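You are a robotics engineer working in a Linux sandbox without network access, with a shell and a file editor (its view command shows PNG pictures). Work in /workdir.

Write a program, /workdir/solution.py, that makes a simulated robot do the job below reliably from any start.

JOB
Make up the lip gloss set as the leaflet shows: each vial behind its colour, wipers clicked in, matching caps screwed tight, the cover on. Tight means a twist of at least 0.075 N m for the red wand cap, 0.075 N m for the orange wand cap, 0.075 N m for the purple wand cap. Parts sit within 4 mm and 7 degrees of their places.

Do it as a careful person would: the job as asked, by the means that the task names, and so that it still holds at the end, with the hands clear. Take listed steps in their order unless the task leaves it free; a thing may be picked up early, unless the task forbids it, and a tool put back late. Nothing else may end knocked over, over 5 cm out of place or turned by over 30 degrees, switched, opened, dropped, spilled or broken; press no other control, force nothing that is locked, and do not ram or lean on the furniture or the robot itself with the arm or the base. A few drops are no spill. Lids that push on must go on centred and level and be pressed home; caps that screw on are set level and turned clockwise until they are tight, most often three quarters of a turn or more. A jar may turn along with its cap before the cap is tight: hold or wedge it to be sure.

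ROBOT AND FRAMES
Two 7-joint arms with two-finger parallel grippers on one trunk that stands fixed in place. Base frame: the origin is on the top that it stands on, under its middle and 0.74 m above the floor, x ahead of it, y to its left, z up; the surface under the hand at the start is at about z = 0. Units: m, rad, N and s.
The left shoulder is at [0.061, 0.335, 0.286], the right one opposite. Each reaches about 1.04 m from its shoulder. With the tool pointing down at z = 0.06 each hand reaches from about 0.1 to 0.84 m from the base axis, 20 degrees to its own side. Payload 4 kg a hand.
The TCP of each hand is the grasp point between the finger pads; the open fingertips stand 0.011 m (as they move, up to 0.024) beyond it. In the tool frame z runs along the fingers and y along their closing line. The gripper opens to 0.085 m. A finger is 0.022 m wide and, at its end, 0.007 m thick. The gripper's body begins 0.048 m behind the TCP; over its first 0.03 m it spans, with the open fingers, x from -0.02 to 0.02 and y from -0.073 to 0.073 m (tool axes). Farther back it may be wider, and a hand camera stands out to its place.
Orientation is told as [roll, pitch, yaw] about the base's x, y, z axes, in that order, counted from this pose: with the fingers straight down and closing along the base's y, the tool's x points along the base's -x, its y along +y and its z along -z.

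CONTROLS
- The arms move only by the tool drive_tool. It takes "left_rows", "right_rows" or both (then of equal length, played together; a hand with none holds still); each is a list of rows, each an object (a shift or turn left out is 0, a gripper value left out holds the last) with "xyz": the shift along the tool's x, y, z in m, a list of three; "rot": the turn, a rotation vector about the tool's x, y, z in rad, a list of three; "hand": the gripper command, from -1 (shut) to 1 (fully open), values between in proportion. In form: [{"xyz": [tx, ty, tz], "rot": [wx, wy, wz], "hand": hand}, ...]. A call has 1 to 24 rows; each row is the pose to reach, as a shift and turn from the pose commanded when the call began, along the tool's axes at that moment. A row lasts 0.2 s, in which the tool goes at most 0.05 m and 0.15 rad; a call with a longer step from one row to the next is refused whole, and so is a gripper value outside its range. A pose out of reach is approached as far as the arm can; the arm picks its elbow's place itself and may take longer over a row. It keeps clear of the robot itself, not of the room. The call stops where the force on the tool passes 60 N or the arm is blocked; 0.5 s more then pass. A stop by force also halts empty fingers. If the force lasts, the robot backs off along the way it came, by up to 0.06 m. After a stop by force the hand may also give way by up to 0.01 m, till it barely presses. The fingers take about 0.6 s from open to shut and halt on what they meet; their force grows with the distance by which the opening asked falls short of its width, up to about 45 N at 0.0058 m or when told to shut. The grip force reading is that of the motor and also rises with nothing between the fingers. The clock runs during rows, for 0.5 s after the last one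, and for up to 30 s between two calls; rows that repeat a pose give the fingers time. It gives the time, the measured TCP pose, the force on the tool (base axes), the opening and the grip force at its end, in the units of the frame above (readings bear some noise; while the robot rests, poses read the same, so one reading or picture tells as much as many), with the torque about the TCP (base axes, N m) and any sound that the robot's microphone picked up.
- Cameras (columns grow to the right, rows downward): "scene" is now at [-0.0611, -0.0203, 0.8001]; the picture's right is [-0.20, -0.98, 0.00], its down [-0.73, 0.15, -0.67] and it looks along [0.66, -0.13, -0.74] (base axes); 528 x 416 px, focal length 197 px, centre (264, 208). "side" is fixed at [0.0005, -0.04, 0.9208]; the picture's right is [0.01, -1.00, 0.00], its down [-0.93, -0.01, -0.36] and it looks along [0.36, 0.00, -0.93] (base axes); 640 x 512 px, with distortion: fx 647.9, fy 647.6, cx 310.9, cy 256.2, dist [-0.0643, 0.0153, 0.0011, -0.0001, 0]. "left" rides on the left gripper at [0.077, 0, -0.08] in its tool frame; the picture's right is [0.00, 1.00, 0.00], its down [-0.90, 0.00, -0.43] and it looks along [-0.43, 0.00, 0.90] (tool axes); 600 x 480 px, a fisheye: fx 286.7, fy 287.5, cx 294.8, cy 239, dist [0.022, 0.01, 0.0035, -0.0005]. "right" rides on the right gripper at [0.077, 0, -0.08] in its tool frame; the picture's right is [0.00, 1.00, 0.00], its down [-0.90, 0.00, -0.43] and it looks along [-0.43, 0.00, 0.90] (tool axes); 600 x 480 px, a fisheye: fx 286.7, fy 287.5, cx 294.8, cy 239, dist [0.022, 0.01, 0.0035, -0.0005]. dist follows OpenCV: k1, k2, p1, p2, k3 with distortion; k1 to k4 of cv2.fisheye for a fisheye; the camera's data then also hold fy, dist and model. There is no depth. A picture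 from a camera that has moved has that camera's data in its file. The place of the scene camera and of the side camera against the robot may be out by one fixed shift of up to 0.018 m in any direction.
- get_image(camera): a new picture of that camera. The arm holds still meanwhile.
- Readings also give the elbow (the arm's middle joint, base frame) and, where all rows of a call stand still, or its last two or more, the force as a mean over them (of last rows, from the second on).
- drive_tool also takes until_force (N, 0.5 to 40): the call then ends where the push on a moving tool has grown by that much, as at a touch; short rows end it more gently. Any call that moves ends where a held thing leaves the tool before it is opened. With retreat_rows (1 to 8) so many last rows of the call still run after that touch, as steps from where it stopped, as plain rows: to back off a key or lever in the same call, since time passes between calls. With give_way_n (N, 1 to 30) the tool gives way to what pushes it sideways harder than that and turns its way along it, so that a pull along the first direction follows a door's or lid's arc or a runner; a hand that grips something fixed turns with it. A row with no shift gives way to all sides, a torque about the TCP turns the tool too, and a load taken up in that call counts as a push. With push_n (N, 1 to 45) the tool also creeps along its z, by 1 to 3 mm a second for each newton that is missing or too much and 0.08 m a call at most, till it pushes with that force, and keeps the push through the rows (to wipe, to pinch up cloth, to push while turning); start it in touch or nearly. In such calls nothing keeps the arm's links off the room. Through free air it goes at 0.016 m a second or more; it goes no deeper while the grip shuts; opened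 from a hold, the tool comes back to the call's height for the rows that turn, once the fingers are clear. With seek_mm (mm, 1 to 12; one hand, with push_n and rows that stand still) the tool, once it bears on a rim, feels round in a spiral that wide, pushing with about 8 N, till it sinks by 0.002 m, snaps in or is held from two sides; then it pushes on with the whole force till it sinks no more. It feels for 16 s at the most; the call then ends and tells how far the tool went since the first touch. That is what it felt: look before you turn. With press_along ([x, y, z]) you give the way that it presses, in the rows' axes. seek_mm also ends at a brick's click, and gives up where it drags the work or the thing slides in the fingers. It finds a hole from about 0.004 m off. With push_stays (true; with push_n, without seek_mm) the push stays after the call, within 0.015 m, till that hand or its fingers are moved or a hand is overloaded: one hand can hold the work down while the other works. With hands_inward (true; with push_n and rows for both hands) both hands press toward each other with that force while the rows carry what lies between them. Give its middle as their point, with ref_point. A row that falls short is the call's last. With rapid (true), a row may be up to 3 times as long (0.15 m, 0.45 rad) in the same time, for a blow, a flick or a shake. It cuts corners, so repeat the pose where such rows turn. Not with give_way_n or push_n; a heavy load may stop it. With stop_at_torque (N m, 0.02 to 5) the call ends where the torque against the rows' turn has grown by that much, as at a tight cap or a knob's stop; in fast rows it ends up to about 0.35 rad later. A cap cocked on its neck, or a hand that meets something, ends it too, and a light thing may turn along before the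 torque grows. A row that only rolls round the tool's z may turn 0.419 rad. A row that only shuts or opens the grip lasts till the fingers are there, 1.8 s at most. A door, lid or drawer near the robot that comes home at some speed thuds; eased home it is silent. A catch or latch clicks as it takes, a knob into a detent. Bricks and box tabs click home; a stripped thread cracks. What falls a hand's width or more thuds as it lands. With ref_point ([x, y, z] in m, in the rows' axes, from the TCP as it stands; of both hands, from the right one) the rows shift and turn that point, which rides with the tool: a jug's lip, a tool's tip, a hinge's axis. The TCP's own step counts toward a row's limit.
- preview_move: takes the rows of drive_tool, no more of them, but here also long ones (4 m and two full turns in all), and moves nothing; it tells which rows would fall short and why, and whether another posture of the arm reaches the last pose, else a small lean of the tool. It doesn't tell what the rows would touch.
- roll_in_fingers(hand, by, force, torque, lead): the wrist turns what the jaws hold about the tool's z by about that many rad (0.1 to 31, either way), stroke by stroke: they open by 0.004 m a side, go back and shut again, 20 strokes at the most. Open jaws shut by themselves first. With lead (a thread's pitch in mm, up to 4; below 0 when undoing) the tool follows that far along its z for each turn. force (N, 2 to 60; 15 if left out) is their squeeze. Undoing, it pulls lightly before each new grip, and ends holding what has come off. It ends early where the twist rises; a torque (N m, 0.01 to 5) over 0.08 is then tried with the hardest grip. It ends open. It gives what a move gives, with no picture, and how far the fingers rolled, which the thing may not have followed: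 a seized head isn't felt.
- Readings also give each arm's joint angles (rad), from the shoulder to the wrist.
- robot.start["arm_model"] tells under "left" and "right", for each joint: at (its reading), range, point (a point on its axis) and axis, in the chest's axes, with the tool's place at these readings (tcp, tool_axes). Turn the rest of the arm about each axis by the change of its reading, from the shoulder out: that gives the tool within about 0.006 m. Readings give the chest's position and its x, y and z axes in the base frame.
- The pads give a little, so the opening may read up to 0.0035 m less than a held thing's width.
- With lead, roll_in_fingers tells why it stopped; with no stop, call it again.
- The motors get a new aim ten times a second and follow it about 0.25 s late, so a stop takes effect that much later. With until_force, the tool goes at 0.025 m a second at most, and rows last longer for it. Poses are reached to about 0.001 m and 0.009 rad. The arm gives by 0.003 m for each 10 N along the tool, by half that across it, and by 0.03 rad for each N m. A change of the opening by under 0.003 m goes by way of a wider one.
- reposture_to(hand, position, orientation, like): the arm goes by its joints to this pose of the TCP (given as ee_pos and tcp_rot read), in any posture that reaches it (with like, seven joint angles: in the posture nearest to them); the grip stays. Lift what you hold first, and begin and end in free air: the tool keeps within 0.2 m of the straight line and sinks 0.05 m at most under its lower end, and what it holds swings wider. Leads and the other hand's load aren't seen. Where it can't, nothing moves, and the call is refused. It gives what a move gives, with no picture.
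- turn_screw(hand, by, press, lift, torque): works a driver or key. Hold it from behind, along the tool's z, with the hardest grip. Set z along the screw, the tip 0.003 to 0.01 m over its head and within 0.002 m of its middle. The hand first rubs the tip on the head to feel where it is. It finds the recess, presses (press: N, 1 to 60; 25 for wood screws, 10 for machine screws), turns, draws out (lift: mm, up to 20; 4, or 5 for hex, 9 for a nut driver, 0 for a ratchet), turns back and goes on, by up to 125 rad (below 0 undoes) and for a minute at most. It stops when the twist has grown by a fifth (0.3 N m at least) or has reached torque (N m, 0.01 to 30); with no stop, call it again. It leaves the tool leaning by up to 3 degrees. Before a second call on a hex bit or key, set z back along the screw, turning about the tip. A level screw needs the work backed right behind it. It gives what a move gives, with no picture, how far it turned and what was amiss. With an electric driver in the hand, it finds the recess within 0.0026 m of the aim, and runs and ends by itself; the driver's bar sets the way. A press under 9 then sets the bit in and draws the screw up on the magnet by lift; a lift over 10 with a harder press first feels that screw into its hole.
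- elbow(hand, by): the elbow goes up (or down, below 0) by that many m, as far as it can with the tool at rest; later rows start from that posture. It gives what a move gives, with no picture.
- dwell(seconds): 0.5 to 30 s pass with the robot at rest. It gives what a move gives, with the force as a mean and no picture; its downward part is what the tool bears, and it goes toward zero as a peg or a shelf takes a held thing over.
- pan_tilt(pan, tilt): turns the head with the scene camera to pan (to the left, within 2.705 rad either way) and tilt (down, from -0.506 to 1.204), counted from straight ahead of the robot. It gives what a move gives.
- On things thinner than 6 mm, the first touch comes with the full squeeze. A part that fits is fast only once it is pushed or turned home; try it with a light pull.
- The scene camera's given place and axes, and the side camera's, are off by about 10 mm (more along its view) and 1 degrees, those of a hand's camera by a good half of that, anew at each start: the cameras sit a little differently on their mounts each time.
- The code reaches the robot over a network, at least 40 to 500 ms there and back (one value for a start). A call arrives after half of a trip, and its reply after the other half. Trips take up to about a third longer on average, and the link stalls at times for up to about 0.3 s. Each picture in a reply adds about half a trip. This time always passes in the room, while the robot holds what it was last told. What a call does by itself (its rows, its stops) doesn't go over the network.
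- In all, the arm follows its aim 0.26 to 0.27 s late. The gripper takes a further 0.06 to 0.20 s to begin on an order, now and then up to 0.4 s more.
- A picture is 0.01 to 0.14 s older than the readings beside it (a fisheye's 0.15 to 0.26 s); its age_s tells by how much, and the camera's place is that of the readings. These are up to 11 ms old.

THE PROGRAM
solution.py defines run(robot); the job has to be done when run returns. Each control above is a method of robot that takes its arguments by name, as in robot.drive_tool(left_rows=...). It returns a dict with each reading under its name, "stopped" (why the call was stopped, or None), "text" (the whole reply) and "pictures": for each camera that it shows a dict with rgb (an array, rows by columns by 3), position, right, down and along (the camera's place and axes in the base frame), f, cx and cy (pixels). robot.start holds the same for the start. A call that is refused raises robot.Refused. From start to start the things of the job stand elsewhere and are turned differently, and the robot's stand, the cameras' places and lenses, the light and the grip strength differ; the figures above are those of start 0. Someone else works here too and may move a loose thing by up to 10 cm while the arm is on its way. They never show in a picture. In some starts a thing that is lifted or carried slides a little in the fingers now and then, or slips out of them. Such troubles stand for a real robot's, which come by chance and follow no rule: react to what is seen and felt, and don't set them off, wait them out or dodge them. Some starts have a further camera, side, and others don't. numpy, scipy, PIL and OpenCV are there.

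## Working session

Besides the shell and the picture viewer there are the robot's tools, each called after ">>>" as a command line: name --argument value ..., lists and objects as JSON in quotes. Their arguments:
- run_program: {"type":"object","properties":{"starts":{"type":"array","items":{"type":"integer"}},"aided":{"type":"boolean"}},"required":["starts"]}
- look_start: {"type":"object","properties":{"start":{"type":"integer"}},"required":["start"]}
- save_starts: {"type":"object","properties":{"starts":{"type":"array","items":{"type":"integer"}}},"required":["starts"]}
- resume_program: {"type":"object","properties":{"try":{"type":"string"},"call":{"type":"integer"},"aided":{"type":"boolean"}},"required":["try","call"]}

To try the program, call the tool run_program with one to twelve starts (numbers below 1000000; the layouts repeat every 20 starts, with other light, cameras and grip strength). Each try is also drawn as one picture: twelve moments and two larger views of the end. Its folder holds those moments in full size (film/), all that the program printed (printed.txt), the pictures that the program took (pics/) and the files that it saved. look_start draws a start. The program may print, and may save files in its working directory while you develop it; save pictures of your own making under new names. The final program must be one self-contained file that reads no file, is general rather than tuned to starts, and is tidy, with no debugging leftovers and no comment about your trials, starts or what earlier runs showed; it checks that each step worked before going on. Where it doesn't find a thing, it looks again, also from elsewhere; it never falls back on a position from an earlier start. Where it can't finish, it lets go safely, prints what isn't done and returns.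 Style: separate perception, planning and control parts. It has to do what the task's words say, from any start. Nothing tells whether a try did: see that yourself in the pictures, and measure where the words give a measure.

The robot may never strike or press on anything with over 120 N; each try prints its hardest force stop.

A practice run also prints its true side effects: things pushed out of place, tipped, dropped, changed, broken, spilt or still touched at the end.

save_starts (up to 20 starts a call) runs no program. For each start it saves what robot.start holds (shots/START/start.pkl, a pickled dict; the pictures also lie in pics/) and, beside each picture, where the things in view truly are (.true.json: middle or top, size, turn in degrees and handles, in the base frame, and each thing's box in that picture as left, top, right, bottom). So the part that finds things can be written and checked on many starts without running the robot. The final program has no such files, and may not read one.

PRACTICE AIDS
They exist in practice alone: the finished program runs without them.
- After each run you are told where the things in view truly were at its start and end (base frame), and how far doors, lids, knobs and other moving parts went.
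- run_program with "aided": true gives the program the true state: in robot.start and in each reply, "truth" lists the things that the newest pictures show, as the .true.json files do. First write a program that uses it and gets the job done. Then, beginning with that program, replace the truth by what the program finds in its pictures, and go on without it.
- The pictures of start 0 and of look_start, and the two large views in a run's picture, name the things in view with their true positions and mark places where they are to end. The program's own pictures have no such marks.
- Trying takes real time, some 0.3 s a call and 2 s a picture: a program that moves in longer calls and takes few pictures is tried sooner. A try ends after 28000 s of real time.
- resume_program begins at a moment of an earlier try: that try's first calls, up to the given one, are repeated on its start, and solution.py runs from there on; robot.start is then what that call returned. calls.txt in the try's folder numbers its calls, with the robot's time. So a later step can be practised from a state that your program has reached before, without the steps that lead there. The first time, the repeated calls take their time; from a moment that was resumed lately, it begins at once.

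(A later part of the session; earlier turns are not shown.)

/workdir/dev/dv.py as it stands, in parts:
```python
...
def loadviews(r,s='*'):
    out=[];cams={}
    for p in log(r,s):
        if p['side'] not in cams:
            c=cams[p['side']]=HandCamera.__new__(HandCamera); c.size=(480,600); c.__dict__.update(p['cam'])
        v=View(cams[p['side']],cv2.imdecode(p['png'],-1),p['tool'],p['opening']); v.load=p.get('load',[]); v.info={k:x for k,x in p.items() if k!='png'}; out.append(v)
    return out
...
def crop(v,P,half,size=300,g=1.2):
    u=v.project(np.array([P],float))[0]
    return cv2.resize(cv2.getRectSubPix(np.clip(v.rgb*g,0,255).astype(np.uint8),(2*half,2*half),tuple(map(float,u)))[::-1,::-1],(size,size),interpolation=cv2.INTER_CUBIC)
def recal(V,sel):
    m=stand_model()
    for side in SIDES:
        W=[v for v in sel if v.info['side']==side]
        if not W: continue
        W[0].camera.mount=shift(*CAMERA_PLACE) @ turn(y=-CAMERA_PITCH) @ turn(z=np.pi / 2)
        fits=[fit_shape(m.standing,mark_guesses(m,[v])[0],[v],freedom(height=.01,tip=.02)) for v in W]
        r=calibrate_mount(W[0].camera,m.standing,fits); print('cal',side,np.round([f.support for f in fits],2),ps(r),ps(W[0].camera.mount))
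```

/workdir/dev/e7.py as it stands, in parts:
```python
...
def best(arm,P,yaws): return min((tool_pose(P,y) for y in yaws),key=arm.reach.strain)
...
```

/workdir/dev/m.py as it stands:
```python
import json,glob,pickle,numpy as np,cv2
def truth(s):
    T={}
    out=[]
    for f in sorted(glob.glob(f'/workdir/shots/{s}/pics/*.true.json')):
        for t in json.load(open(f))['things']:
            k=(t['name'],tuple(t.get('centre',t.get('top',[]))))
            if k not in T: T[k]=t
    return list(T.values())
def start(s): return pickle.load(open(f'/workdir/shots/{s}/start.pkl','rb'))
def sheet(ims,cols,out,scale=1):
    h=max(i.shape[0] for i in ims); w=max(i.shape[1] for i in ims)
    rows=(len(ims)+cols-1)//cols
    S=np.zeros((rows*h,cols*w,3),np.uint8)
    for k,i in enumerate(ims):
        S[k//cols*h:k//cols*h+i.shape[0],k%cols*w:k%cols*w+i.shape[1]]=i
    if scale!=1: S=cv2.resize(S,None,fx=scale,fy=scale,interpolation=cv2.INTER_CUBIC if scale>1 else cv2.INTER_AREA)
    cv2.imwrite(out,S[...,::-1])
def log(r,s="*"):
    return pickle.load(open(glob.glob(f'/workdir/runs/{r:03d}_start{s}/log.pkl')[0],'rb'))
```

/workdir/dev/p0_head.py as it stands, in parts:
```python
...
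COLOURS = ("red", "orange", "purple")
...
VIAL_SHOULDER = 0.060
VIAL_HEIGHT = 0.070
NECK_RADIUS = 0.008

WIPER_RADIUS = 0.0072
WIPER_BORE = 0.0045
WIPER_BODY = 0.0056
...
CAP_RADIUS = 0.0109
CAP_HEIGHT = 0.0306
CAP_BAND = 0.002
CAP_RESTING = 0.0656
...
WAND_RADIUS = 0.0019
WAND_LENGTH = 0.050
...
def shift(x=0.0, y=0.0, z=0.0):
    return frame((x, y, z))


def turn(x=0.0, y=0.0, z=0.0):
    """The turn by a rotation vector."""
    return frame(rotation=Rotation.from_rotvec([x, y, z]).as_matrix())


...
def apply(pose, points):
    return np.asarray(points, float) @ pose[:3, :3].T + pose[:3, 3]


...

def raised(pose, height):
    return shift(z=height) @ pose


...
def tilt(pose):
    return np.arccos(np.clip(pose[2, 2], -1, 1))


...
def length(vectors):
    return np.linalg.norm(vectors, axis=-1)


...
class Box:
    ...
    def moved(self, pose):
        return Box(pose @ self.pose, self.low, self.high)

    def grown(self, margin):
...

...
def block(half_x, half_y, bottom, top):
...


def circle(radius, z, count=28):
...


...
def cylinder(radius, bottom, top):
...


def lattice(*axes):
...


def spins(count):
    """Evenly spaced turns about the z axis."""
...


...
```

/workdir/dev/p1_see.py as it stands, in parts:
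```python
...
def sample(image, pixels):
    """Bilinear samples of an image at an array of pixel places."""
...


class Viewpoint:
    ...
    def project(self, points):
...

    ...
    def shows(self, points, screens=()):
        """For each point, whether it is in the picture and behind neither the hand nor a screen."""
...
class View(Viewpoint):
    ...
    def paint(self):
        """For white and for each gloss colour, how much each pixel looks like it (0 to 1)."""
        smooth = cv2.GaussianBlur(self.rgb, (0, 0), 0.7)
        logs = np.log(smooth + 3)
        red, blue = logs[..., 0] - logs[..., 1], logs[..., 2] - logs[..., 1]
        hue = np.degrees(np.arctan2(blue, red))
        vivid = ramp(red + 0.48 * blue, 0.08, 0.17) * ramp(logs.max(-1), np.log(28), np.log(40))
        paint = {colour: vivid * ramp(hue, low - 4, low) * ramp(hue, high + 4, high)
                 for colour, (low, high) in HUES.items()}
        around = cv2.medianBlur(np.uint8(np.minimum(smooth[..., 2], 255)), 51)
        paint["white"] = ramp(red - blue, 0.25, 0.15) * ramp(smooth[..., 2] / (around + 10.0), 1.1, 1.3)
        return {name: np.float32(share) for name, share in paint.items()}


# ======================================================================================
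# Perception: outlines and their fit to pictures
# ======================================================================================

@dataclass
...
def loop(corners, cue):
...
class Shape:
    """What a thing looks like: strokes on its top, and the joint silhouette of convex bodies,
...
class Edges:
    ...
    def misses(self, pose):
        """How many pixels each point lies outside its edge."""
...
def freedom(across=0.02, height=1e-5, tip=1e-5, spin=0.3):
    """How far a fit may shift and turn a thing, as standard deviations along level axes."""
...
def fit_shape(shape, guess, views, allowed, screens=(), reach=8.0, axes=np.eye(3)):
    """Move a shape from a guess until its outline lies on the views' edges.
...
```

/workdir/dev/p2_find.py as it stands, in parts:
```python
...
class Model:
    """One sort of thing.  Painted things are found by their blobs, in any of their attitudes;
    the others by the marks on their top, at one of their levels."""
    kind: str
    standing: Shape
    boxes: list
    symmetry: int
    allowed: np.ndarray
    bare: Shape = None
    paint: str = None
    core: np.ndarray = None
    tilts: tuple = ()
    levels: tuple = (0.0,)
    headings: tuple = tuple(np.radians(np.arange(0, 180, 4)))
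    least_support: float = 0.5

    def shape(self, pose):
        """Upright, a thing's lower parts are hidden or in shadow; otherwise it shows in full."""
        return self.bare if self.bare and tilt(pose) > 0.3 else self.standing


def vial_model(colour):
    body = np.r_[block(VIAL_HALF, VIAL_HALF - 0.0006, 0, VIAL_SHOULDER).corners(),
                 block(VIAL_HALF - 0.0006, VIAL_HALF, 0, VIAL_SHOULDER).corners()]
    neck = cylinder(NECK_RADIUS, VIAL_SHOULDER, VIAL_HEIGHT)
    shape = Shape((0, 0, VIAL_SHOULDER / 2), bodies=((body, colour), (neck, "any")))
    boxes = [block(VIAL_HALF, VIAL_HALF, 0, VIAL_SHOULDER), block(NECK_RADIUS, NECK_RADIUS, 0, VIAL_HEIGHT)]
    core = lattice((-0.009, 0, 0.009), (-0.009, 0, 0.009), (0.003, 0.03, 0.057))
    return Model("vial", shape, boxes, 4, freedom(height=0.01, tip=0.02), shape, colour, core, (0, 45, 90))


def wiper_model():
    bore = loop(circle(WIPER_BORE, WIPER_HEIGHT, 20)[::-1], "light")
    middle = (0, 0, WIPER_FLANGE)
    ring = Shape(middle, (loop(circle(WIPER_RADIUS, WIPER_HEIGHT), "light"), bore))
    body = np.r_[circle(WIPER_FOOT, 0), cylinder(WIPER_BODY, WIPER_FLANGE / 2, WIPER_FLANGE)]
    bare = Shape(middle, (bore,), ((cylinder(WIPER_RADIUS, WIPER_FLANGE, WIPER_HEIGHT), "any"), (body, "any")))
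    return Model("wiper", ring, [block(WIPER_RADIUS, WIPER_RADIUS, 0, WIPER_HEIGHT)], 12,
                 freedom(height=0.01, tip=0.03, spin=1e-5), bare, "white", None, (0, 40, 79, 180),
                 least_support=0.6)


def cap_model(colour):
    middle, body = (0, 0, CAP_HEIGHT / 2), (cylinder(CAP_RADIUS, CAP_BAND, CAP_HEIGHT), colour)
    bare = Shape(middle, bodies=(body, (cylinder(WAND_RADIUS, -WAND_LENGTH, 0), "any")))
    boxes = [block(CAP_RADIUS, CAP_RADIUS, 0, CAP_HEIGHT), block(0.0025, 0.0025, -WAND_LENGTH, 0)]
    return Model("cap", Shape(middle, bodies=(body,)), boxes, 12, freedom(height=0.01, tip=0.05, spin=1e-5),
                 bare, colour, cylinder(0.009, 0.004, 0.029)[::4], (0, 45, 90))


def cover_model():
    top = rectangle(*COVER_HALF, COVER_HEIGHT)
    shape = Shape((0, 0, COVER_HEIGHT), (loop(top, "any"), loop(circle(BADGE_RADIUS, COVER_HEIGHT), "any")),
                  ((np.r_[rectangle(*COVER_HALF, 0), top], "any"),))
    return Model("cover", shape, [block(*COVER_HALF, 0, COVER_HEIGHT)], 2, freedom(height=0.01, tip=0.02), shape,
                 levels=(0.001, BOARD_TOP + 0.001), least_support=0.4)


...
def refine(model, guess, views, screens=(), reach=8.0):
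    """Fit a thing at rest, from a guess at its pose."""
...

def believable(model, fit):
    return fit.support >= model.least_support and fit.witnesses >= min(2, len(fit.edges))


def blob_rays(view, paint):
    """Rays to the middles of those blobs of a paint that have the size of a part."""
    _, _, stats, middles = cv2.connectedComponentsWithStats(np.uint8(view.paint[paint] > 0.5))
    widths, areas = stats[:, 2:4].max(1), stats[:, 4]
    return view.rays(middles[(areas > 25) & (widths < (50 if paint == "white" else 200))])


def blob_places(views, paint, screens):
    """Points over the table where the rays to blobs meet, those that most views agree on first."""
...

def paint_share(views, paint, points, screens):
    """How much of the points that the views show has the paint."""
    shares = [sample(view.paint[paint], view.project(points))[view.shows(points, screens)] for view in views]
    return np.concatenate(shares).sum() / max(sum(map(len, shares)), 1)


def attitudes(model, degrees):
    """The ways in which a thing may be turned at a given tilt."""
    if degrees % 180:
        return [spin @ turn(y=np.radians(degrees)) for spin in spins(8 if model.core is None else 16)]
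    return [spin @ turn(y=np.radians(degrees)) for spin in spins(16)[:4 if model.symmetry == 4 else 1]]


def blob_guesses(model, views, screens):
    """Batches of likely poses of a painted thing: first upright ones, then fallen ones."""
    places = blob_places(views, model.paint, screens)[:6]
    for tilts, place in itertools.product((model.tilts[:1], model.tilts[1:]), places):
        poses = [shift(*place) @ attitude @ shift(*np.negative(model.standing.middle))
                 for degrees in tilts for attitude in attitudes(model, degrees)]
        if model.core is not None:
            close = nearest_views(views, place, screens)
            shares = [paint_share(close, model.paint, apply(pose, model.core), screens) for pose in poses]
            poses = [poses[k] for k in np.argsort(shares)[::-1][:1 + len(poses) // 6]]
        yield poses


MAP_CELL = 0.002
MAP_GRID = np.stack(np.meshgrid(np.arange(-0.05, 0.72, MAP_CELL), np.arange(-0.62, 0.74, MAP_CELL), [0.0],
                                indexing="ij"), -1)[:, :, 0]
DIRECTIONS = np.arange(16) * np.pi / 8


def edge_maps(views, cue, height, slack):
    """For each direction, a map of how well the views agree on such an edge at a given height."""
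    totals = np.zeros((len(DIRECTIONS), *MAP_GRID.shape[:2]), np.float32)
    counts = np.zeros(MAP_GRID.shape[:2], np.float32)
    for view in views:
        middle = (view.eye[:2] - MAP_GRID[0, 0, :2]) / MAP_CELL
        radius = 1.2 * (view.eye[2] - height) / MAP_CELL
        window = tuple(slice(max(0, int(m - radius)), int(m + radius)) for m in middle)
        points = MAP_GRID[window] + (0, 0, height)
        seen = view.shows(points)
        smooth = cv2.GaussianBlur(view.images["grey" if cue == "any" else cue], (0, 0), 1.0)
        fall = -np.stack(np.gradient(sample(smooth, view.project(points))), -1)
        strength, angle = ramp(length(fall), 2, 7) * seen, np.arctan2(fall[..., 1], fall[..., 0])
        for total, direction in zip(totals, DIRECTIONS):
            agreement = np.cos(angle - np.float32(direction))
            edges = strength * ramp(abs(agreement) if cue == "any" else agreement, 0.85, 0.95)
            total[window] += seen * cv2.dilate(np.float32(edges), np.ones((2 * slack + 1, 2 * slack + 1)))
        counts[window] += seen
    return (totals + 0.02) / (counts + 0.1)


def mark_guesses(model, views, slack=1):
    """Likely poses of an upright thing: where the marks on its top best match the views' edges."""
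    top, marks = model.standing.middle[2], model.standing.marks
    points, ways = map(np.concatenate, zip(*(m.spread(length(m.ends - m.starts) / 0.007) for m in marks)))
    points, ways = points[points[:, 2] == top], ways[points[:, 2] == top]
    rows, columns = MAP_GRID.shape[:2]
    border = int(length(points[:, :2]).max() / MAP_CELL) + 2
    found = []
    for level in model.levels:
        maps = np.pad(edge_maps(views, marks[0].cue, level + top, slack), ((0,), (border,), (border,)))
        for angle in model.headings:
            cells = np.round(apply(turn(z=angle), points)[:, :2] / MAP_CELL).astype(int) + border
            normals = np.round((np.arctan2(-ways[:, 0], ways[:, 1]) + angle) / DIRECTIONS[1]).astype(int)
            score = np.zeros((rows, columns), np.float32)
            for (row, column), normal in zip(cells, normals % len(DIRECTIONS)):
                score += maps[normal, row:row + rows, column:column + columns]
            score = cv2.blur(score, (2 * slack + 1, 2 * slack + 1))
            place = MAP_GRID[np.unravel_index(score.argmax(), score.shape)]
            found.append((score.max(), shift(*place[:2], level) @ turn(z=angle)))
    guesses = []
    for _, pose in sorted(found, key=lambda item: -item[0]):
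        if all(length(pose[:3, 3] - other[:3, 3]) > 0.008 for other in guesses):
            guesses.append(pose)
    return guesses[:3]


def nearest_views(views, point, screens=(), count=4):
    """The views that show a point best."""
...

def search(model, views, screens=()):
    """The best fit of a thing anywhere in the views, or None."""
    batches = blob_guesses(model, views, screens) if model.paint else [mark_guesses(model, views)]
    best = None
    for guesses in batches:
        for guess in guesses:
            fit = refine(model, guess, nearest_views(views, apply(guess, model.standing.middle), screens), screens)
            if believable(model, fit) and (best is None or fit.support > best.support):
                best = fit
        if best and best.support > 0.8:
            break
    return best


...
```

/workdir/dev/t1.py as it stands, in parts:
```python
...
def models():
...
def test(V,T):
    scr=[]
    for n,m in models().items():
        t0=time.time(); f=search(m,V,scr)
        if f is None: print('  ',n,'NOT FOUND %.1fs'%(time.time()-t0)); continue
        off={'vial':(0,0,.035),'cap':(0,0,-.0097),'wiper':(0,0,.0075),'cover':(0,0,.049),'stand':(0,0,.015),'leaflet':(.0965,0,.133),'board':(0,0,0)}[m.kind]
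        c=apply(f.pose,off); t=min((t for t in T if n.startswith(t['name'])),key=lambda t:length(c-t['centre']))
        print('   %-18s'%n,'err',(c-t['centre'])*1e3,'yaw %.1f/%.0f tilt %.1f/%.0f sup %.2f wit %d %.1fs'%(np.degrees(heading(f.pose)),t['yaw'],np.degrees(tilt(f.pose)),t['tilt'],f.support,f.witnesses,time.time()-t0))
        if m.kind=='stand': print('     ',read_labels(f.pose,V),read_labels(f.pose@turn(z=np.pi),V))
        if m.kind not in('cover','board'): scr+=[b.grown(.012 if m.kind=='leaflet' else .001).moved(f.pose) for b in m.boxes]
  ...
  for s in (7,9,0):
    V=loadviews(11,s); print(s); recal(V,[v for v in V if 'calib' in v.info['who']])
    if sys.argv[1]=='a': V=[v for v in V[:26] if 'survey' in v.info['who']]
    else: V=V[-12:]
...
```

```bash
cd /workdir/dev; python3 - <<'E'
s=open('p0_head.py').read()
s=s.replace('CAP_BAND = 0.002','CAP_BAND = 0.004').replace('NECK_RADIUS = 0.008\n','NECK_RADIUS = 0.008\nNECK_BORE = 0.0057\n')
open('p0_head.py','w').write(s)
s=open('p2_find.py').read()
s=s.replace('''    shape = Shape((0, 0, VIAL_SHOULDER / 2), bodies=((body, colour), (neck, "any")))
''','''    bore = loop(circle(NECK_BORE, VIAL_HEIGHT, 20)[::-1], "light")
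    shape = Shape((0, 0, VIAL_SHOULDER / 2), (bore,), ((body, colour), (neck, "any")))
''')
a=s.index('def cap_model'); b=s.index('def cover_model')
s=s[:a]+'''def cap_model(colour):
    middle = (0, 0, CAP_HEIGHT / 2)
    bodies = ((cylinder(CAP_RADIUS, CAP_BAND, CAP_HEIGHT), colour), (cylinder(CAP_RADIUS, 0, CAP_BAND), "any"),
              (cylinder(WAND_RADIUS, -WAND_LENGTH, 0)[::2], "any"))
    boxes = [block(CAP_RADIUS, CAP_RADIUS, 0, CAP_HEIGHT), block(WAND_RADIUS, WAND_RADIUS, -WAND_LENGTH, 0)]
    return Model("cap", Shape(middle, (), bodies[:2]), boxes, 12, freedom(height=0.01, tip=0.05, spin=1e-5),
                 Shape(middle, (), bodies), colour, cylinder(0.009, 0.005, 0.029)[::4], (0, 45, 90))


'''+s[b:]
s=s.replace('''def mark_guesses(model, views, slack=1):
    """Likely poses of an upright thing: where the marks on its top best match the views' edges."""''','''def mark_guesses(model, views, near=None):
    """Likely poses of an upright thing: where the marks on its top best match the views' edges."""''')
s=s.replace('''    found = []
    for level in model.levels:
        maps = np.pad(edge_maps(views, marks[0].cue, level + top, slack)''','''    wanted = np.float32(1 if near is None else length(MAP_GRID[..., :2] - near[:2]) < 0.13)
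    found = []
    for level in model.levels:
        maps = np.pad(edge_maps(views, marks[0].cue, level + top)''')
s=s.replace('score = cv2.blur(score, (2 * slack + 1, 2 * slack + 1))','score = cv2.blur(score, (3, 3)) * wanted')
s=s.replace('height, slack):','height):').replace('np.ones((2 * slack + 1, 2 * slack + 1))','np.ones((3, 3))')
s=s.replace('''def search(model, views, screens=()):''','''def search(model, views, screens=(), near=None):''').replace('[mark_guesses(model, views)]','[mark_guesses(model, views, near)]')
open('p2_find.py','w').write(s)
s=open('t1.py').read()
s=s.replace("f=search(m,V,scr)","f=search(m,V,scr,np.array([t for t in T if t['name']==n][0]['centre'])+.03 if 'board' in n else None)")
s=s.replace("if 'calib' in v.info['who']]","[:26] if 'calib' in v.info['who'] or V.index(v) in (9,11,21,23)]").replace("in V [:26]","in V[:26]")
open('t1.py','w').write(s)
E
sed -i "s/np.round(\[f.support for f in fits\],2),//" dv.py
python3 t1.py a > /tmp/a.txt & python3 t1.py b > /tmp/b.txt; wait; grep -E "vial |cap" /tmp/a.txt | grep -v board; grep -v -E "board|stand|cal|np.float" /tmp/b.txt
```

```text
   red gloss vial     err [-0.33  0.03  0.08] yaw 76.2/-105 tilt 0.5/0 sup 0.85 wit 4 0.8s
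   red wand cap       err [-0.29 -0.85 -0.35] yaw 0.0/-107 tilt 0.6/0 sup 0.91 wit 4 0.2s
   orange gloss vial  err [ 0.27  0.32 -0.06] yaw -1.0/89 tilt 0.5/0 sup 0.87 wit 4 0.4s
   orange wand cap    err [-0.12  0.02 -0.38] yaw -0.0/-107 tilt 0.6/0 sup 0.94 wit 4 0.2s
   purple gloss vial  err [-0.47  0.35 -0.08] yaw -1.5/177 tilt 0.1/0 sup 0.79 wit 4 4.6s
   purple wand cap    err [-0.77 -5.45  0.54] yaw -0.2/-58 tilt 7.9/2 sup 0.82 wit 4 0.1s
   red gloss vial     err [-0.89 -0.18 -0.29] yaw -16.7/-108 tilt 0.3/0 sup 0.73 wit 4 6.4s
   red wand cap       err [-0.59 -0.28 -1.45] yaw 0.0/-95 tilt 0.9/0 sup 0.85 wit 4 0.2s
   orange gloss vial  err [-0.39  0.13  0.01] yaw 70.0/-108 tilt 0.3/0 sup 0.80 wit 4 0.7s
   orange wand cap    err [-0.39 -0.25 -0.28] yaw -0.0/-95 tilt 0.6/0 sup 0.99 wit 4 0.4s
   purple gloss vial  err [-0.08  0.48 -0.54] yaw 73.3/-108 tilt 0.5/0 sup 0.70 wit 4 7.6s
   purple wand cap    err [ 0.62 -0.23 -0.78] yaw -0.0/-95 tilt 0.6/0 sup 0.87 wit 4 0.2s
   red gloss vial     err [0.17 0.31 0.03] yaw 4.0/-86 tilt 0.8/0 sup 0.86 wit 4 0.8s
   red wand cap       err [ 0.2  -0.53 -0.7 ] yaw 0.0/-116 tilt 1.3/0 sup 0.93 wit 4 0.3s
   orange gloss vial  err [0.17 0.48 0.13] yaw 3.8/-86 tilt 0.7/0 sup 0.93 wit 4 0.5s
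   orange wand cap    err [0.09 0.15 0.86] yaw 0.0/-26 tilt 1.8/2 sup 0.96 wit 4 0.3s
   purple gloss vial  err [0.18 0.02 0.03] yaw 3.7/-86 tilt 0.7/0 sup 0.76 wit 3 5.4s
   purple wand cap    err [ 0.01 -1.01 -0.34] yaw 0.0/-116 tilt 1.1/0 sup 0.91 wit 4 0.2s
7
   gloss set leaflet  err [3.21 3.85 0.  ] yaw 0.5/-90 tilt 0.0/0 sup 0.70 wit 3 2.1s
   clear cover        err [ 0.15 -0.59 -0.02] yaw 1.3/-179 tilt 5.8/6 sup 0.90 wit 4 2.1s
   red gloss vial NOT FOUND 4.6s
   red wand cap       err [ 56.87 274.67   3.  ] yaw 95.8/-77 tilt 91.7/80 sup 0.55 wit 3 5.7s
   orange gloss vial  err [ 0.3  -0.37 -0.29] yaw 30.7/122 tilt 0.4/0 sup 0.82 wit 4 1.0s
   orange wand cap    err [ 0.1  -0.61  0.67] yaw 98.5/-70 tilt 92.1/90 sup 0.91 wit 4 2.0s
   purple gloss vial  err [-0.58  0.22 -0.02] yaw -2.0/176 tilt 0.6/0 sup 0.79 wit 4 6.8s
   purple wand cap    err [ 0.82 -1.31 -6.98] yaw 149.6/-108 tilt 103.2/90 sup 0.50 wit 3 8.3s
   white wiper 0      err [-0.51 -0.04 -0.34] yaw 0.0/25 tilt 0.2/0 sup 1.00 wit 4 2.3s
   white wiper 1      err [-0.29  0.38  0.81] yaw -149.8/-26 tilt 73.6/79 sup 0.87 wit 4 4.6s
   white wiper 2      err [ 0.71 -1.51 -1.  ] yaw 133.9/-1 tilt 48.1/79 sup 0.85 wit 4 5.5s
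9
   gloss set leaflet  err [3.19 3.2  0.  ] yaw 1.0/-90 tilt 0.0/0 sup 0.65 wit 3 1.8s
   clear cover        err [ 0.16  0.32 -0.36] yaw 3.2/-177 tilt 0.1/0 sup 0.91 wit 4 2.1s
   red gloss vial     err [ 0.34  0.81 -1.39] yaw 64.9/-91 tilt 88.4/90 sup 0.64 wit 4 6.6s
   red wand cap       err [-126.74 1123.12  739.35] yaw -72.5/-3 tilt 94.0/90 sup 0.62 wit 4 6.8s
   orange gloss vial NOT FOUND 5.6s
   orange wand cap    err [-1.19 -0.35  0.56] yaw 22.4/-67 tilt 94.5/90 sup 0.98 wit 4 2.1s
   purple gloss vial  err [-0.04  0.35  0.15] yaw 72.6/-108 tilt 0.7/0 sup 0.72 wit 4 6.2s
   purple wand cap NOT FOUND 3.2s
   white wiper 0      err [ 0.28  0.16 -0.48] yaw 0.0/-142 tilt 0.6/0 sup 0.99 wit 4 3.2s
   white wiper 1      err [0.21 0.17 0.89] yaw -41.6/71 tilt 49.0/47 sup 0.86 wit 4 5.7s
   white wiper 2      err [ 0.52 -0.25  1.56] yaw 67.5/-45 tilt 73.5/79 sup 0.86 wit 4 5.0s
0
   gloss set leaflet  err [ 5.93  3.64 -0.  ] yaw 0.3/-90 tilt 0.0/0 sup 0.81 wit 4 2.1s
   clear cover        err [-0.35 -0.46  0.48] yaw 5.7/-174 tilt 5.5/6 sup 0.88 wit 4 2.9s
   red gloss vial     err [ 0.44  0.04 -0.57] yaw -20.3/-172 tilt 88.4/90 sup 0.74 wit 4 6.7s
   red wand cap       err [0.1  0.51 0.57] yaw 153.1/-36 tilt 90.8/90 sup 0.79 wit 4 7.1s
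   orange gloss vial  err [-0.05 -0.1   0.84] yaw 26.1/-63 tilt 1.1/0 sup 0.92 wit 4 0.5s
   orange wand cap    err [-1.   -0.53 -0.41] yaw -8.4/23 tilt 88.6/90 sup 0.90 wit 4 2.2s
   purple gloss vial  err [0.39 0.55 0.01] yaw 4.2/-85 tilt 1.3/0 sup 0.74 wit 4 7.9s
   purple wand cap    err [  2.64  -1.01 -15.12] yaw 77.3/-37 tilt 58.0/90 sup 0.67 wit 4 7.9s
   white wiper 0      err [-1.2   0.24  0.68] yaw -128.2/-24 tilt 73.0/79 sup 0.92 wit 4 6.2s
   white wiper 1      err [-0.09 -0.31 -0.07] yaw 127.5/-121 tilt 29.9/30 sup 1.00 wit 4 4.5s
   white wiper 2      err [-0.07 -0.32  0.46] yaw -111.1/175 tilt 76.2/79 sup 0.83 wit 4 5.7s
```

```bash
cd /workdir/dev; cat > t2.py <<'E'
from t1 import *
import collections
M=models()
for r,s in ((11,7),(11,9),(11,0),(10,3),(10,4),(10,14),(7,5)):
  V=loadviews(r,s); H=collections.defaultdict(list)
  for v in V:
    for t in v.info['truth'] or []:
        c=t['name'].split()[0]
        if c not in COLOURS: continue
        P=np.array([t['centre']])
        if 'cap' in t['name'] and t['tilt']<20: P[0,2]+=.028
        if not v.shows(P)[0] or length(v.eye-P[0])>.4: continue
        u=v.project(P)[0]; h=int((.04 if t['tilt']>20 else .016)*287/length(v.eye-P[0]))
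        x=cv2.getRectSubPix(cv2.GaussianBlur(v.rgb,(0,0),.7)[...,0].copy(),(2*h,2*h),tuple(map(float,u)))
        p=np.dstack([cv2.getRectSubPix(cv2.GaussianBlur(v.rgb,(0,0),.7)[...,k].copy(),(2*h,2*h),tuple(map(float,u))) for k in range(3)])
        l=np.log(p+3); rd,bl=l[...,0]-l[...,1],l[...,2]-l[...,1]; m=cv2.erode(np.uint8((rd+.48*bl>.17)&(p.max(-1)>35)),np.ones((3,3)))>0
        if m.sum()>20: H[c,'L' if t['tilt']>20 else t['name'][-1]].append(np.median(np.degrees(np.arctan2(bl,rd))[m]))
  print(r,s,' '.join('%s%s:%s'%(k[0][0],k[1],np.percentile(x,[15,50,85]).round().astype(int)) for k,x in sorted(H.items())))
E
python3 t2.py
```

```text
11 7 oL:[-45 -44 -42] ol:[-46 -43 -37] op:[-45 -44 -43] pL:[37 40 51] pl:[37 43 50] pp:[31 36 40] rL:[-17 -11   0] rl:[-30  -4   0] rp:[-8 -8 -5]
11 9 oL:[-43 -42 -42] ol:[-47 -44 -35] op:[-45 -42 -39] pL:[50 52 53] pl:[40 45 50] pp:[41 45 53] rL:[-6  0  3] rl:[-9 -4 -1] rp:[-6 -4 -2]
11 0 oL:[-43 -41 -41] ol:[-45 -40 -37] op:[-42 -41 -39] pL:[51 53 54] pl:[27 46 51] pp:[44 49 53] rL:[-3  1  2] rl:[-7 -2  0] rp:[-3 -2 -1]
10 3 ol:[-41 -39 -35] op:[-45 -43 -42] pl:[43 48 51] pp:[39 45 51] rl:[-4 -2 -1] rp:[-5 -3  1]
10 4 ol:[-43 -40 -35] op:[-45 -42 -39] pl:[39 49 49] pp:[44 47 54] rl:[-8 -4  0] rp:[-5 -3  0]
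10 14 ol:[-46 -44 -37] op:[-44 -42 -40] pl:[30 43 46] pp:[42 43 53] rl:[-5 -1  0] rp:[-4 -1  2]
7 5 ol:[-42 -40 -31] op:[-42 -40 -37] pl:[27 41 52] pp:[38 47 53] rl:[-30 -14  -6] rp:[-6 -4 -1]
```

```bash
cd /workdir/dev; python3 - <<'E'
from t1 import *
M=models(); ims=[]
for s in (7,9,0):
    V=loadviews(11,s)[-12:]; T={t['name']:t for v in V for t in v.info['truth']}; P=np.array(T['purple wand cap']['centre'])
    L=search(M['gloss set leaflet'],V); scr=[b.grown(.012).moved(L.pose) for b in M['gloss set leaflet'].boxes]
    print(s,P,np.round(blob_places(V,'purple',scr)[:7],3).tolist())
    for v in nearest_views(V,P)[:3]:
        ims.append(crop(v,P,50,220)); r=v.rgb; v.rgb=np.dstack([v.paint[c] for c in COLOURS])*200; ims.append(crop(v,P,50,220)); v.rgb=r
sheet(ims,6,'../view/a.png')
E
```

```text
7 [ 0.38 -0.03  0.01] [[0.401, -0.042, 0.015], [0.384, -0.036, 0.012], [0.372, 0.4, 0.039], [0.396, -0.033, -0.004], [0.459, 0.224, 0.105], [0.376, -0.028, 0.058], [0.377, -0.036, 0.025]]
9 [ 0.36 -0.02  0.01] [[0.377, 0.005, 0.015], [0.382, 0.38, 0.035], [0.45, 0.038, 0.106], [0.497, -0.112, 0.063], [0.497, 0.047, 0.072], [0.488, -0.108, 0.07], [0.381, 0.385, 0.048]]
0 [ 0.35 -0.05  0.01] [[0.366, -0.028, 0.015], [0.422, 0.305, 0.038], [0.36, -0.04, 0.002], [0.423, 0.312, 0.068], [0.421, 0.303, 0.024], [0.43, 0.324, 0.001], [0.536, 0.148, 0.042]]
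```

View /workdir/view/a.png

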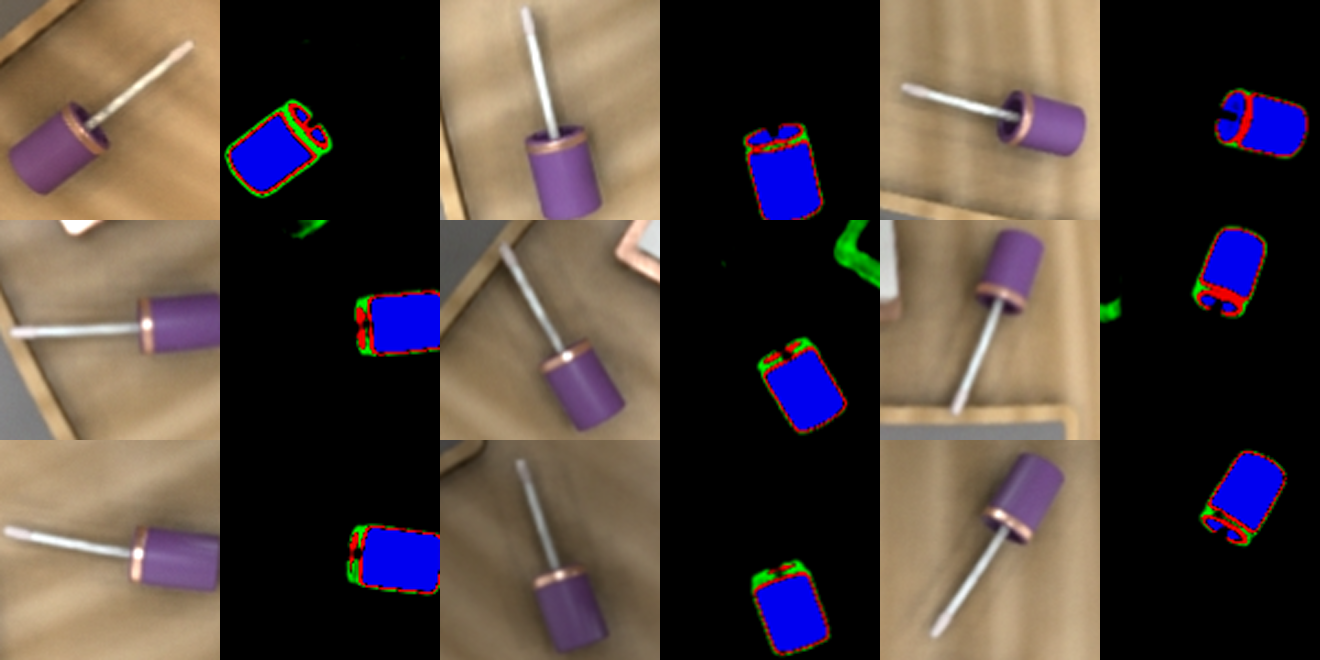

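```bash
cd /workdir/dev; python3 - <<'E'
s=open('p2_find.py').read()
s=s.replace('''    paint: str = None
    core: np.ndarray = None
''','''    patches: tuple = ()
''')
s=s.replace('''    """One sort of thing.  Painted things are found by their blobs, in any of their attitudes;
    the others by the marks on their top, at one of their levels."""''','''    """One sort of thing.  Things with patches (each a paint and points that show it) are found by
    their blobs, at any of their tilts; the others by the marks on their top, at one of their levels."""''')
s=s.replace('''    core = lattice((-0.009, 0, 0.009), (-0.009, 0, 0.009), (0.003, 0.03, 0.057))
    return Model("vial", shape, boxes, 4, freedom(height=0.01, tip=0.02), shape, colour, core, (0, 45, 90))''','''    patches = ((colour, lattice((-0.008, 0.008), (-0.008, 0.008), (0.004, 0.02, 0.04, 0.054))),
               ("white", circle(0.007, VIAL_HEIGHT - 0.002, 8)))
    return Model("vial", shape, boxes, 4, freedom(height=0.01, tip=0.02), shape, patches, (0, 30, 60, 90, 180))''')
s=s.replace('''bare, "white", None, (0, 40, 79, 180),
                 least_support=0.6)''','''bare, (("white", circle(WIPER_BODY, 0.014, 8)),),
                 (0, 40, 79, 180), least_support=0.6)''')
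s=s.replace('''    return Model("cap", Shape(middle, (), bodies[:2]), boxes, 12, freedom(height=0.01, tip=0.05, spin=1e-5),
                 Shape(middle, (), bodies), colour, cylinder(0.009, 0.005, 0.029)[::4], (0, 45, 90))''','''    patches = ((colour, cylinder(0.008, 0.007, 0.028)[::4]), ("white", lattice([0], [0], np.arange(-0.046, 0, 0.006))))
    return Model("cap", Shape(middle, (), bodies[:2]), boxes, 12, freedom(height=0.01, tip=0.01, spin=1e-5),
                 Shape(middle, (), bodies), patches, (0, 30, 55, 78, 90, 105, 130))''')
s=s.replace('''    return fit.support >= model.least_support and fit.witnesses >= min(2, len(fit.edges))
''','''    views = [edges.view for edges in fit.edges]
    painted = all(paint_share(views, paint, apply(fit.pose, points)) > 0.3 for paint, points in model.patches[:1])
    return painted and fit.support >= model.least_support and fit.witnesses >= min(2, len(views))
''')
s=s.replace('''    _, _, stats, middles = cv2.connectedComponentsWithStats(np.uint8(view.paint[paint] > 0.5))
''','''    _, _, stats, middles = cv2.connectedComponentsWithStats(np.uint8(view.haze[paint] > 0.4))
''')
a=s.index('def paint_share'); b=s.index('MAP_CELL =')
s=s[:a]+'''def attitudes(model, degrees):
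    """The ways in which a thing may be turned at a given tilt."""
    if degrees % 180:
        headings = spins(8 if len(model.patches) == 1 else 48)
    else:
        headings = spins(16)[:4 if model.symmetry == 4 else 1]
    return [spin @ turn(y=np.radians(degrees)) for spin in headings]


def blob_guesses(model, views, screens):
    """Batches of likely poses of a painted thing: first upright ones, then fallen ones."""
    places = blob_places(views, model.patches[0][0], screens)[:6]
    for tilts, place in itertools.product((model.tilts[:1], model.tilts[1:]), places):
        poses = [shift(*place) @ attitude @ shift(*np.negative(model.standing.middle))
                 for degrees in tilts for attitude in attitudes(model, degrees)]
        if len(model.patches) > 1:
            close = nearest_views(views, place, screens)
            main, other = (paint_share(close, paint, np.array([apply(pose, points) for pose in poses]), screens)
                           for paint, points in model.patches)
            poses = [poses[k] for k in np.argsort(-main - other / 2)[:4] if main[k] > 0.3]
        yield poses


'''+s[b:]
s=s.replace('''def believable(''','''def paint_share(views, paint, points, screens=()):
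    """How much of those points (along the last axis) that the views show has the paint."""
    seen = np.array([view.shows(points, screens) for view in views])
    shares = np.array([sample(view.haze[paint], view.project(points)) for view in views])
    return (shares * seen).sum((0, -1)) / np.maximum(seen.sum((0, -1)), 1)


def believable(''')
s=s.replace('if model.paint else','if model.patches else').replace('best.support > 0.8','best.support > 0.7')
open('p2_find.py','w').write(s)
s=open('p1_see.py').read()
s=s.replace('''for name, share in paint.items()}
''','''for name, share in paint.items()}

    @cached_property
    def haze(self):
        """The paints, blurred so that thin fringes fade and near misses still count."""
        return {name: cv2.GaussianBlur(share, (0, 0), 2.0) for name, share in self.paint.items()}
''')
open('p1_see.py','w').write(s)
E
python3 t1.py b > /tmp/b.txt &
cat > t3.py <<'E'
from t1 import *
cases=[]
for s in (7,9,0):
    V=loadviews(11,s); seen=[]
    for v in V[-12:]:
        for t in v.info['truth']:
            if 'wiper' in t['name'] and t['tilt']>20 and not any(length(np.subtract(t['centre'],c))<.005 for c in seen):
                seen.append(t['centre'])
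                W=[w for w in V if any(u['name']==t['name'] and np.allclose(u['centre'],t['centre'],atol=.0011) and abs(u['yaw']-t['yaw'])<3 for u in w.info['truth'])]
                W=nearest_views(W,t['centre'])[:3]; m=wiper_model()
                f=max((refine(m,shift(*t['centre'])@a@shift(z=-.0075),W) for a in attitudes(m,t['tilt'])),key=lambda f:f.support); cases.append((t,W,f.pose))
def ev(fl=.0122,body=.0056,tp=.0061,foot=.004,rad=.0072,bore=.0045):
    b=np.r_[circle(foot,0),cylinder(body,tp,fl)]; sh=Shape((0,0,.012),(loop(circle(bore,.015,20)[::-1],'light'),),((cylinder(rad,fl,.015),'any'),(b,'any')))
    F=[fit_shape(sh,p,W,freedom(height=.01,tip=.2),reach=3) for t,W,p in cases]
    r=np.mean([np.mean(np.concatenate([np.where(e.found,np.minimum(abs(e.misses(f.pose)),1),1) for e in f.edges])) for f in F])
    return r,np.array([np.degrees(tilt(f.pose))-t['tilt'] for f,(t,_,_) in zip(F,cases)]).round()
p=dict(fl=.0122,body=.0056,tp=.0061,foot=.004,rad=.0072,bore=.0045); best=ev(**p); print(best)
for it in range(3):
  for k,d in (('fl',.0004),('body',.0002),('tp',.001),('foot',.0003),('rad',.00015),('bore',.0002)):
    for sg in(1,-1):
        q=dict(p); q[k]+=sg*d; r=ev(**q)
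        if r[0]<best[0]: best,p=r,q; break
  print(best,{k:round(v*1e3,2) for k,v in p.items()})
E
python3 t3.py; wait;  grep -v -E "board|stand|cal|np.float|leaf|cover" /tmp/b.txt
```

```text
(np.float64(0.46091550532527037), array([ 4., -2., 28., -1., -2.,  0.,  1.]))
(np.float64(0.45486064920956576), array([-2., -2., 24.,  1., -1.,  1.,  1.])) {'fl': 12.2, 'body': 5.6, 'tp': 7.1, 'foot': 3.7, 'rad': 7.2, 'bore': 4.5}
(np.float64(0.45486064920956576), array([-2., -2., 24.,  1., -1.,  1.,  1.])) {'fl': 12.2, 'body': 5.6, 'tp': 7.1, 'foot': 3.7, 'rad': 7.2, 'bore': 4.5}
(np.float64(0.45486064920956576), array([-2., -2., 24.,  1., -1.,  1.,  1.])) {'fl': 12.2, 'body': 5.6, 'tp': 7.1, 'foot': 3.7, 'rad': 7.2, 'bore': 4.5}
7
   red gloss vial NOT FOUND 1.4s
   red wand cap NOT FOUND 1.1s
   orange gloss vial  err [ 0.29 -0.35 -0.28] yaw 31.2/122 tilt 0.4/0 sup 0.83 wit 4 0.8s
   orange wand cap    err [ 0.15 -0.58  0.42] yaw -13.8/-70 tilt 91.4/90 sup 0.95 wit 4 0.7s
   purple gloss vial  err [-0.57  0.22 -0.02] yaw -2.0/176 tilt 0.6/0 sup 0.79 wit 4 1.1s
   purple wand cap    err [-13.07   3.83   0.55] yaw -90.2/-108 tilt 88.4/90 sup 0.56 wit 4 4.3s
   white wiper 0      err [-0.51 -0.04 -0.34] yaw 0.0/25 tilt 0.2/0 sup 1.00 wit 4 1.8s
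   white wiper 1      err [ 2.07 -1.65  0.04] yaw 100.4/-1 tilt 36.5/79 sup 0.84 wit 4 3.1s
   white wiper 2      err [-0.27  0.38  0.78] yaw -156.0/-26 tilt 73.7/79 sup 0.86 wit 4 3.6s
9
   red gloss vial     err [ 0.65  1.1  -1.53] yaw 58.0/-91 tilt 88.2/90 sup 0.66 wit 4 2.0s
   red wand cap NOT FOUND 1.3s
   orange gloss vial NOT FOUND 1.3s
   orange wand cap    err [-1.2  -0.35  0.58] yaw 23.6/-67 tilt 94.5/90 sup 0.98 wit 4 0.7s
   purple gloss vial  err [-0.01  0.25  0.1 ] yaw -17.3/-108 tilt 0.5/0 sup 0.72 wit 4 1.1s
   purple wand cap    err [ 13.97  27.77 -31.74] yaw -0.0/-28 tilt 0.1/90 sup 0.53 wit 4 3.1s
   white wiper 0      err [ 0.28  0.16 -0.48] yaw 0.0/-142 tilt 0.6/0 sup 0.99 wit 4 2.0s
   white wiper 1      err [ 0.37 -0.16  1.15] yaw 20.9/71 tilt 49.4/47 sup 0.86 wit 4 3.4s
   white wiper 2      err [ 0.1  -0.   -2.31] yaw 176.9/-45 tilt 41.6/79 sup 0.81 wit 4 4.9s
0
   red gloss vial     err [ 0.45  0.04 -0.57] yaw -20.8/-172 tilt 88.4/90 sup 0.73 wit 4 1.9s
   red wand cap       err [0.09 0.39 0.21] yaw -34.6/-36 tilt 90.0/90 sup 0.80 wit 4 0.7s
   orange gloss vial  err [-0.04 -0.1   0.84] yaw 26.3/-63 tilt 1.1/0 sup 0.92 wit 4 0.8s
   orange wand cap    err [-1.02 -0.56 -0.5 ] yaw 10.9/23 tilt 88.6/90 sup 0.89 wit 4 0.8s
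   purple gloss vial  err [ 0.38  0.56 -0.05] yaw 4.5/-85 tilt 1.4/0 sup 0.74 wit 4 0.8s
   purple wand cap    err [  1.9   -1.59 -14.  ] yaw 53.1/-37 tilt 63.2/90 sup 0.70 wit 4 2.6s
   white wiper 0      err [ 0.05  2.36 -1.8 ] yaw 0.0/-121 tilt 1.5/30 sup 0.74 wit 4 1.8s
   white wiper 1      err [-1.    0.14  0.77] yaw -157.3/-24 tilt 72.7/79 sup 0.92 wit 4 3.7s
   white wiper 2      err [-0.05 -0.36  0.57] yaw -115.5/175 tilt 76.1/79 sup 0.83 wit 4 3.8s
```

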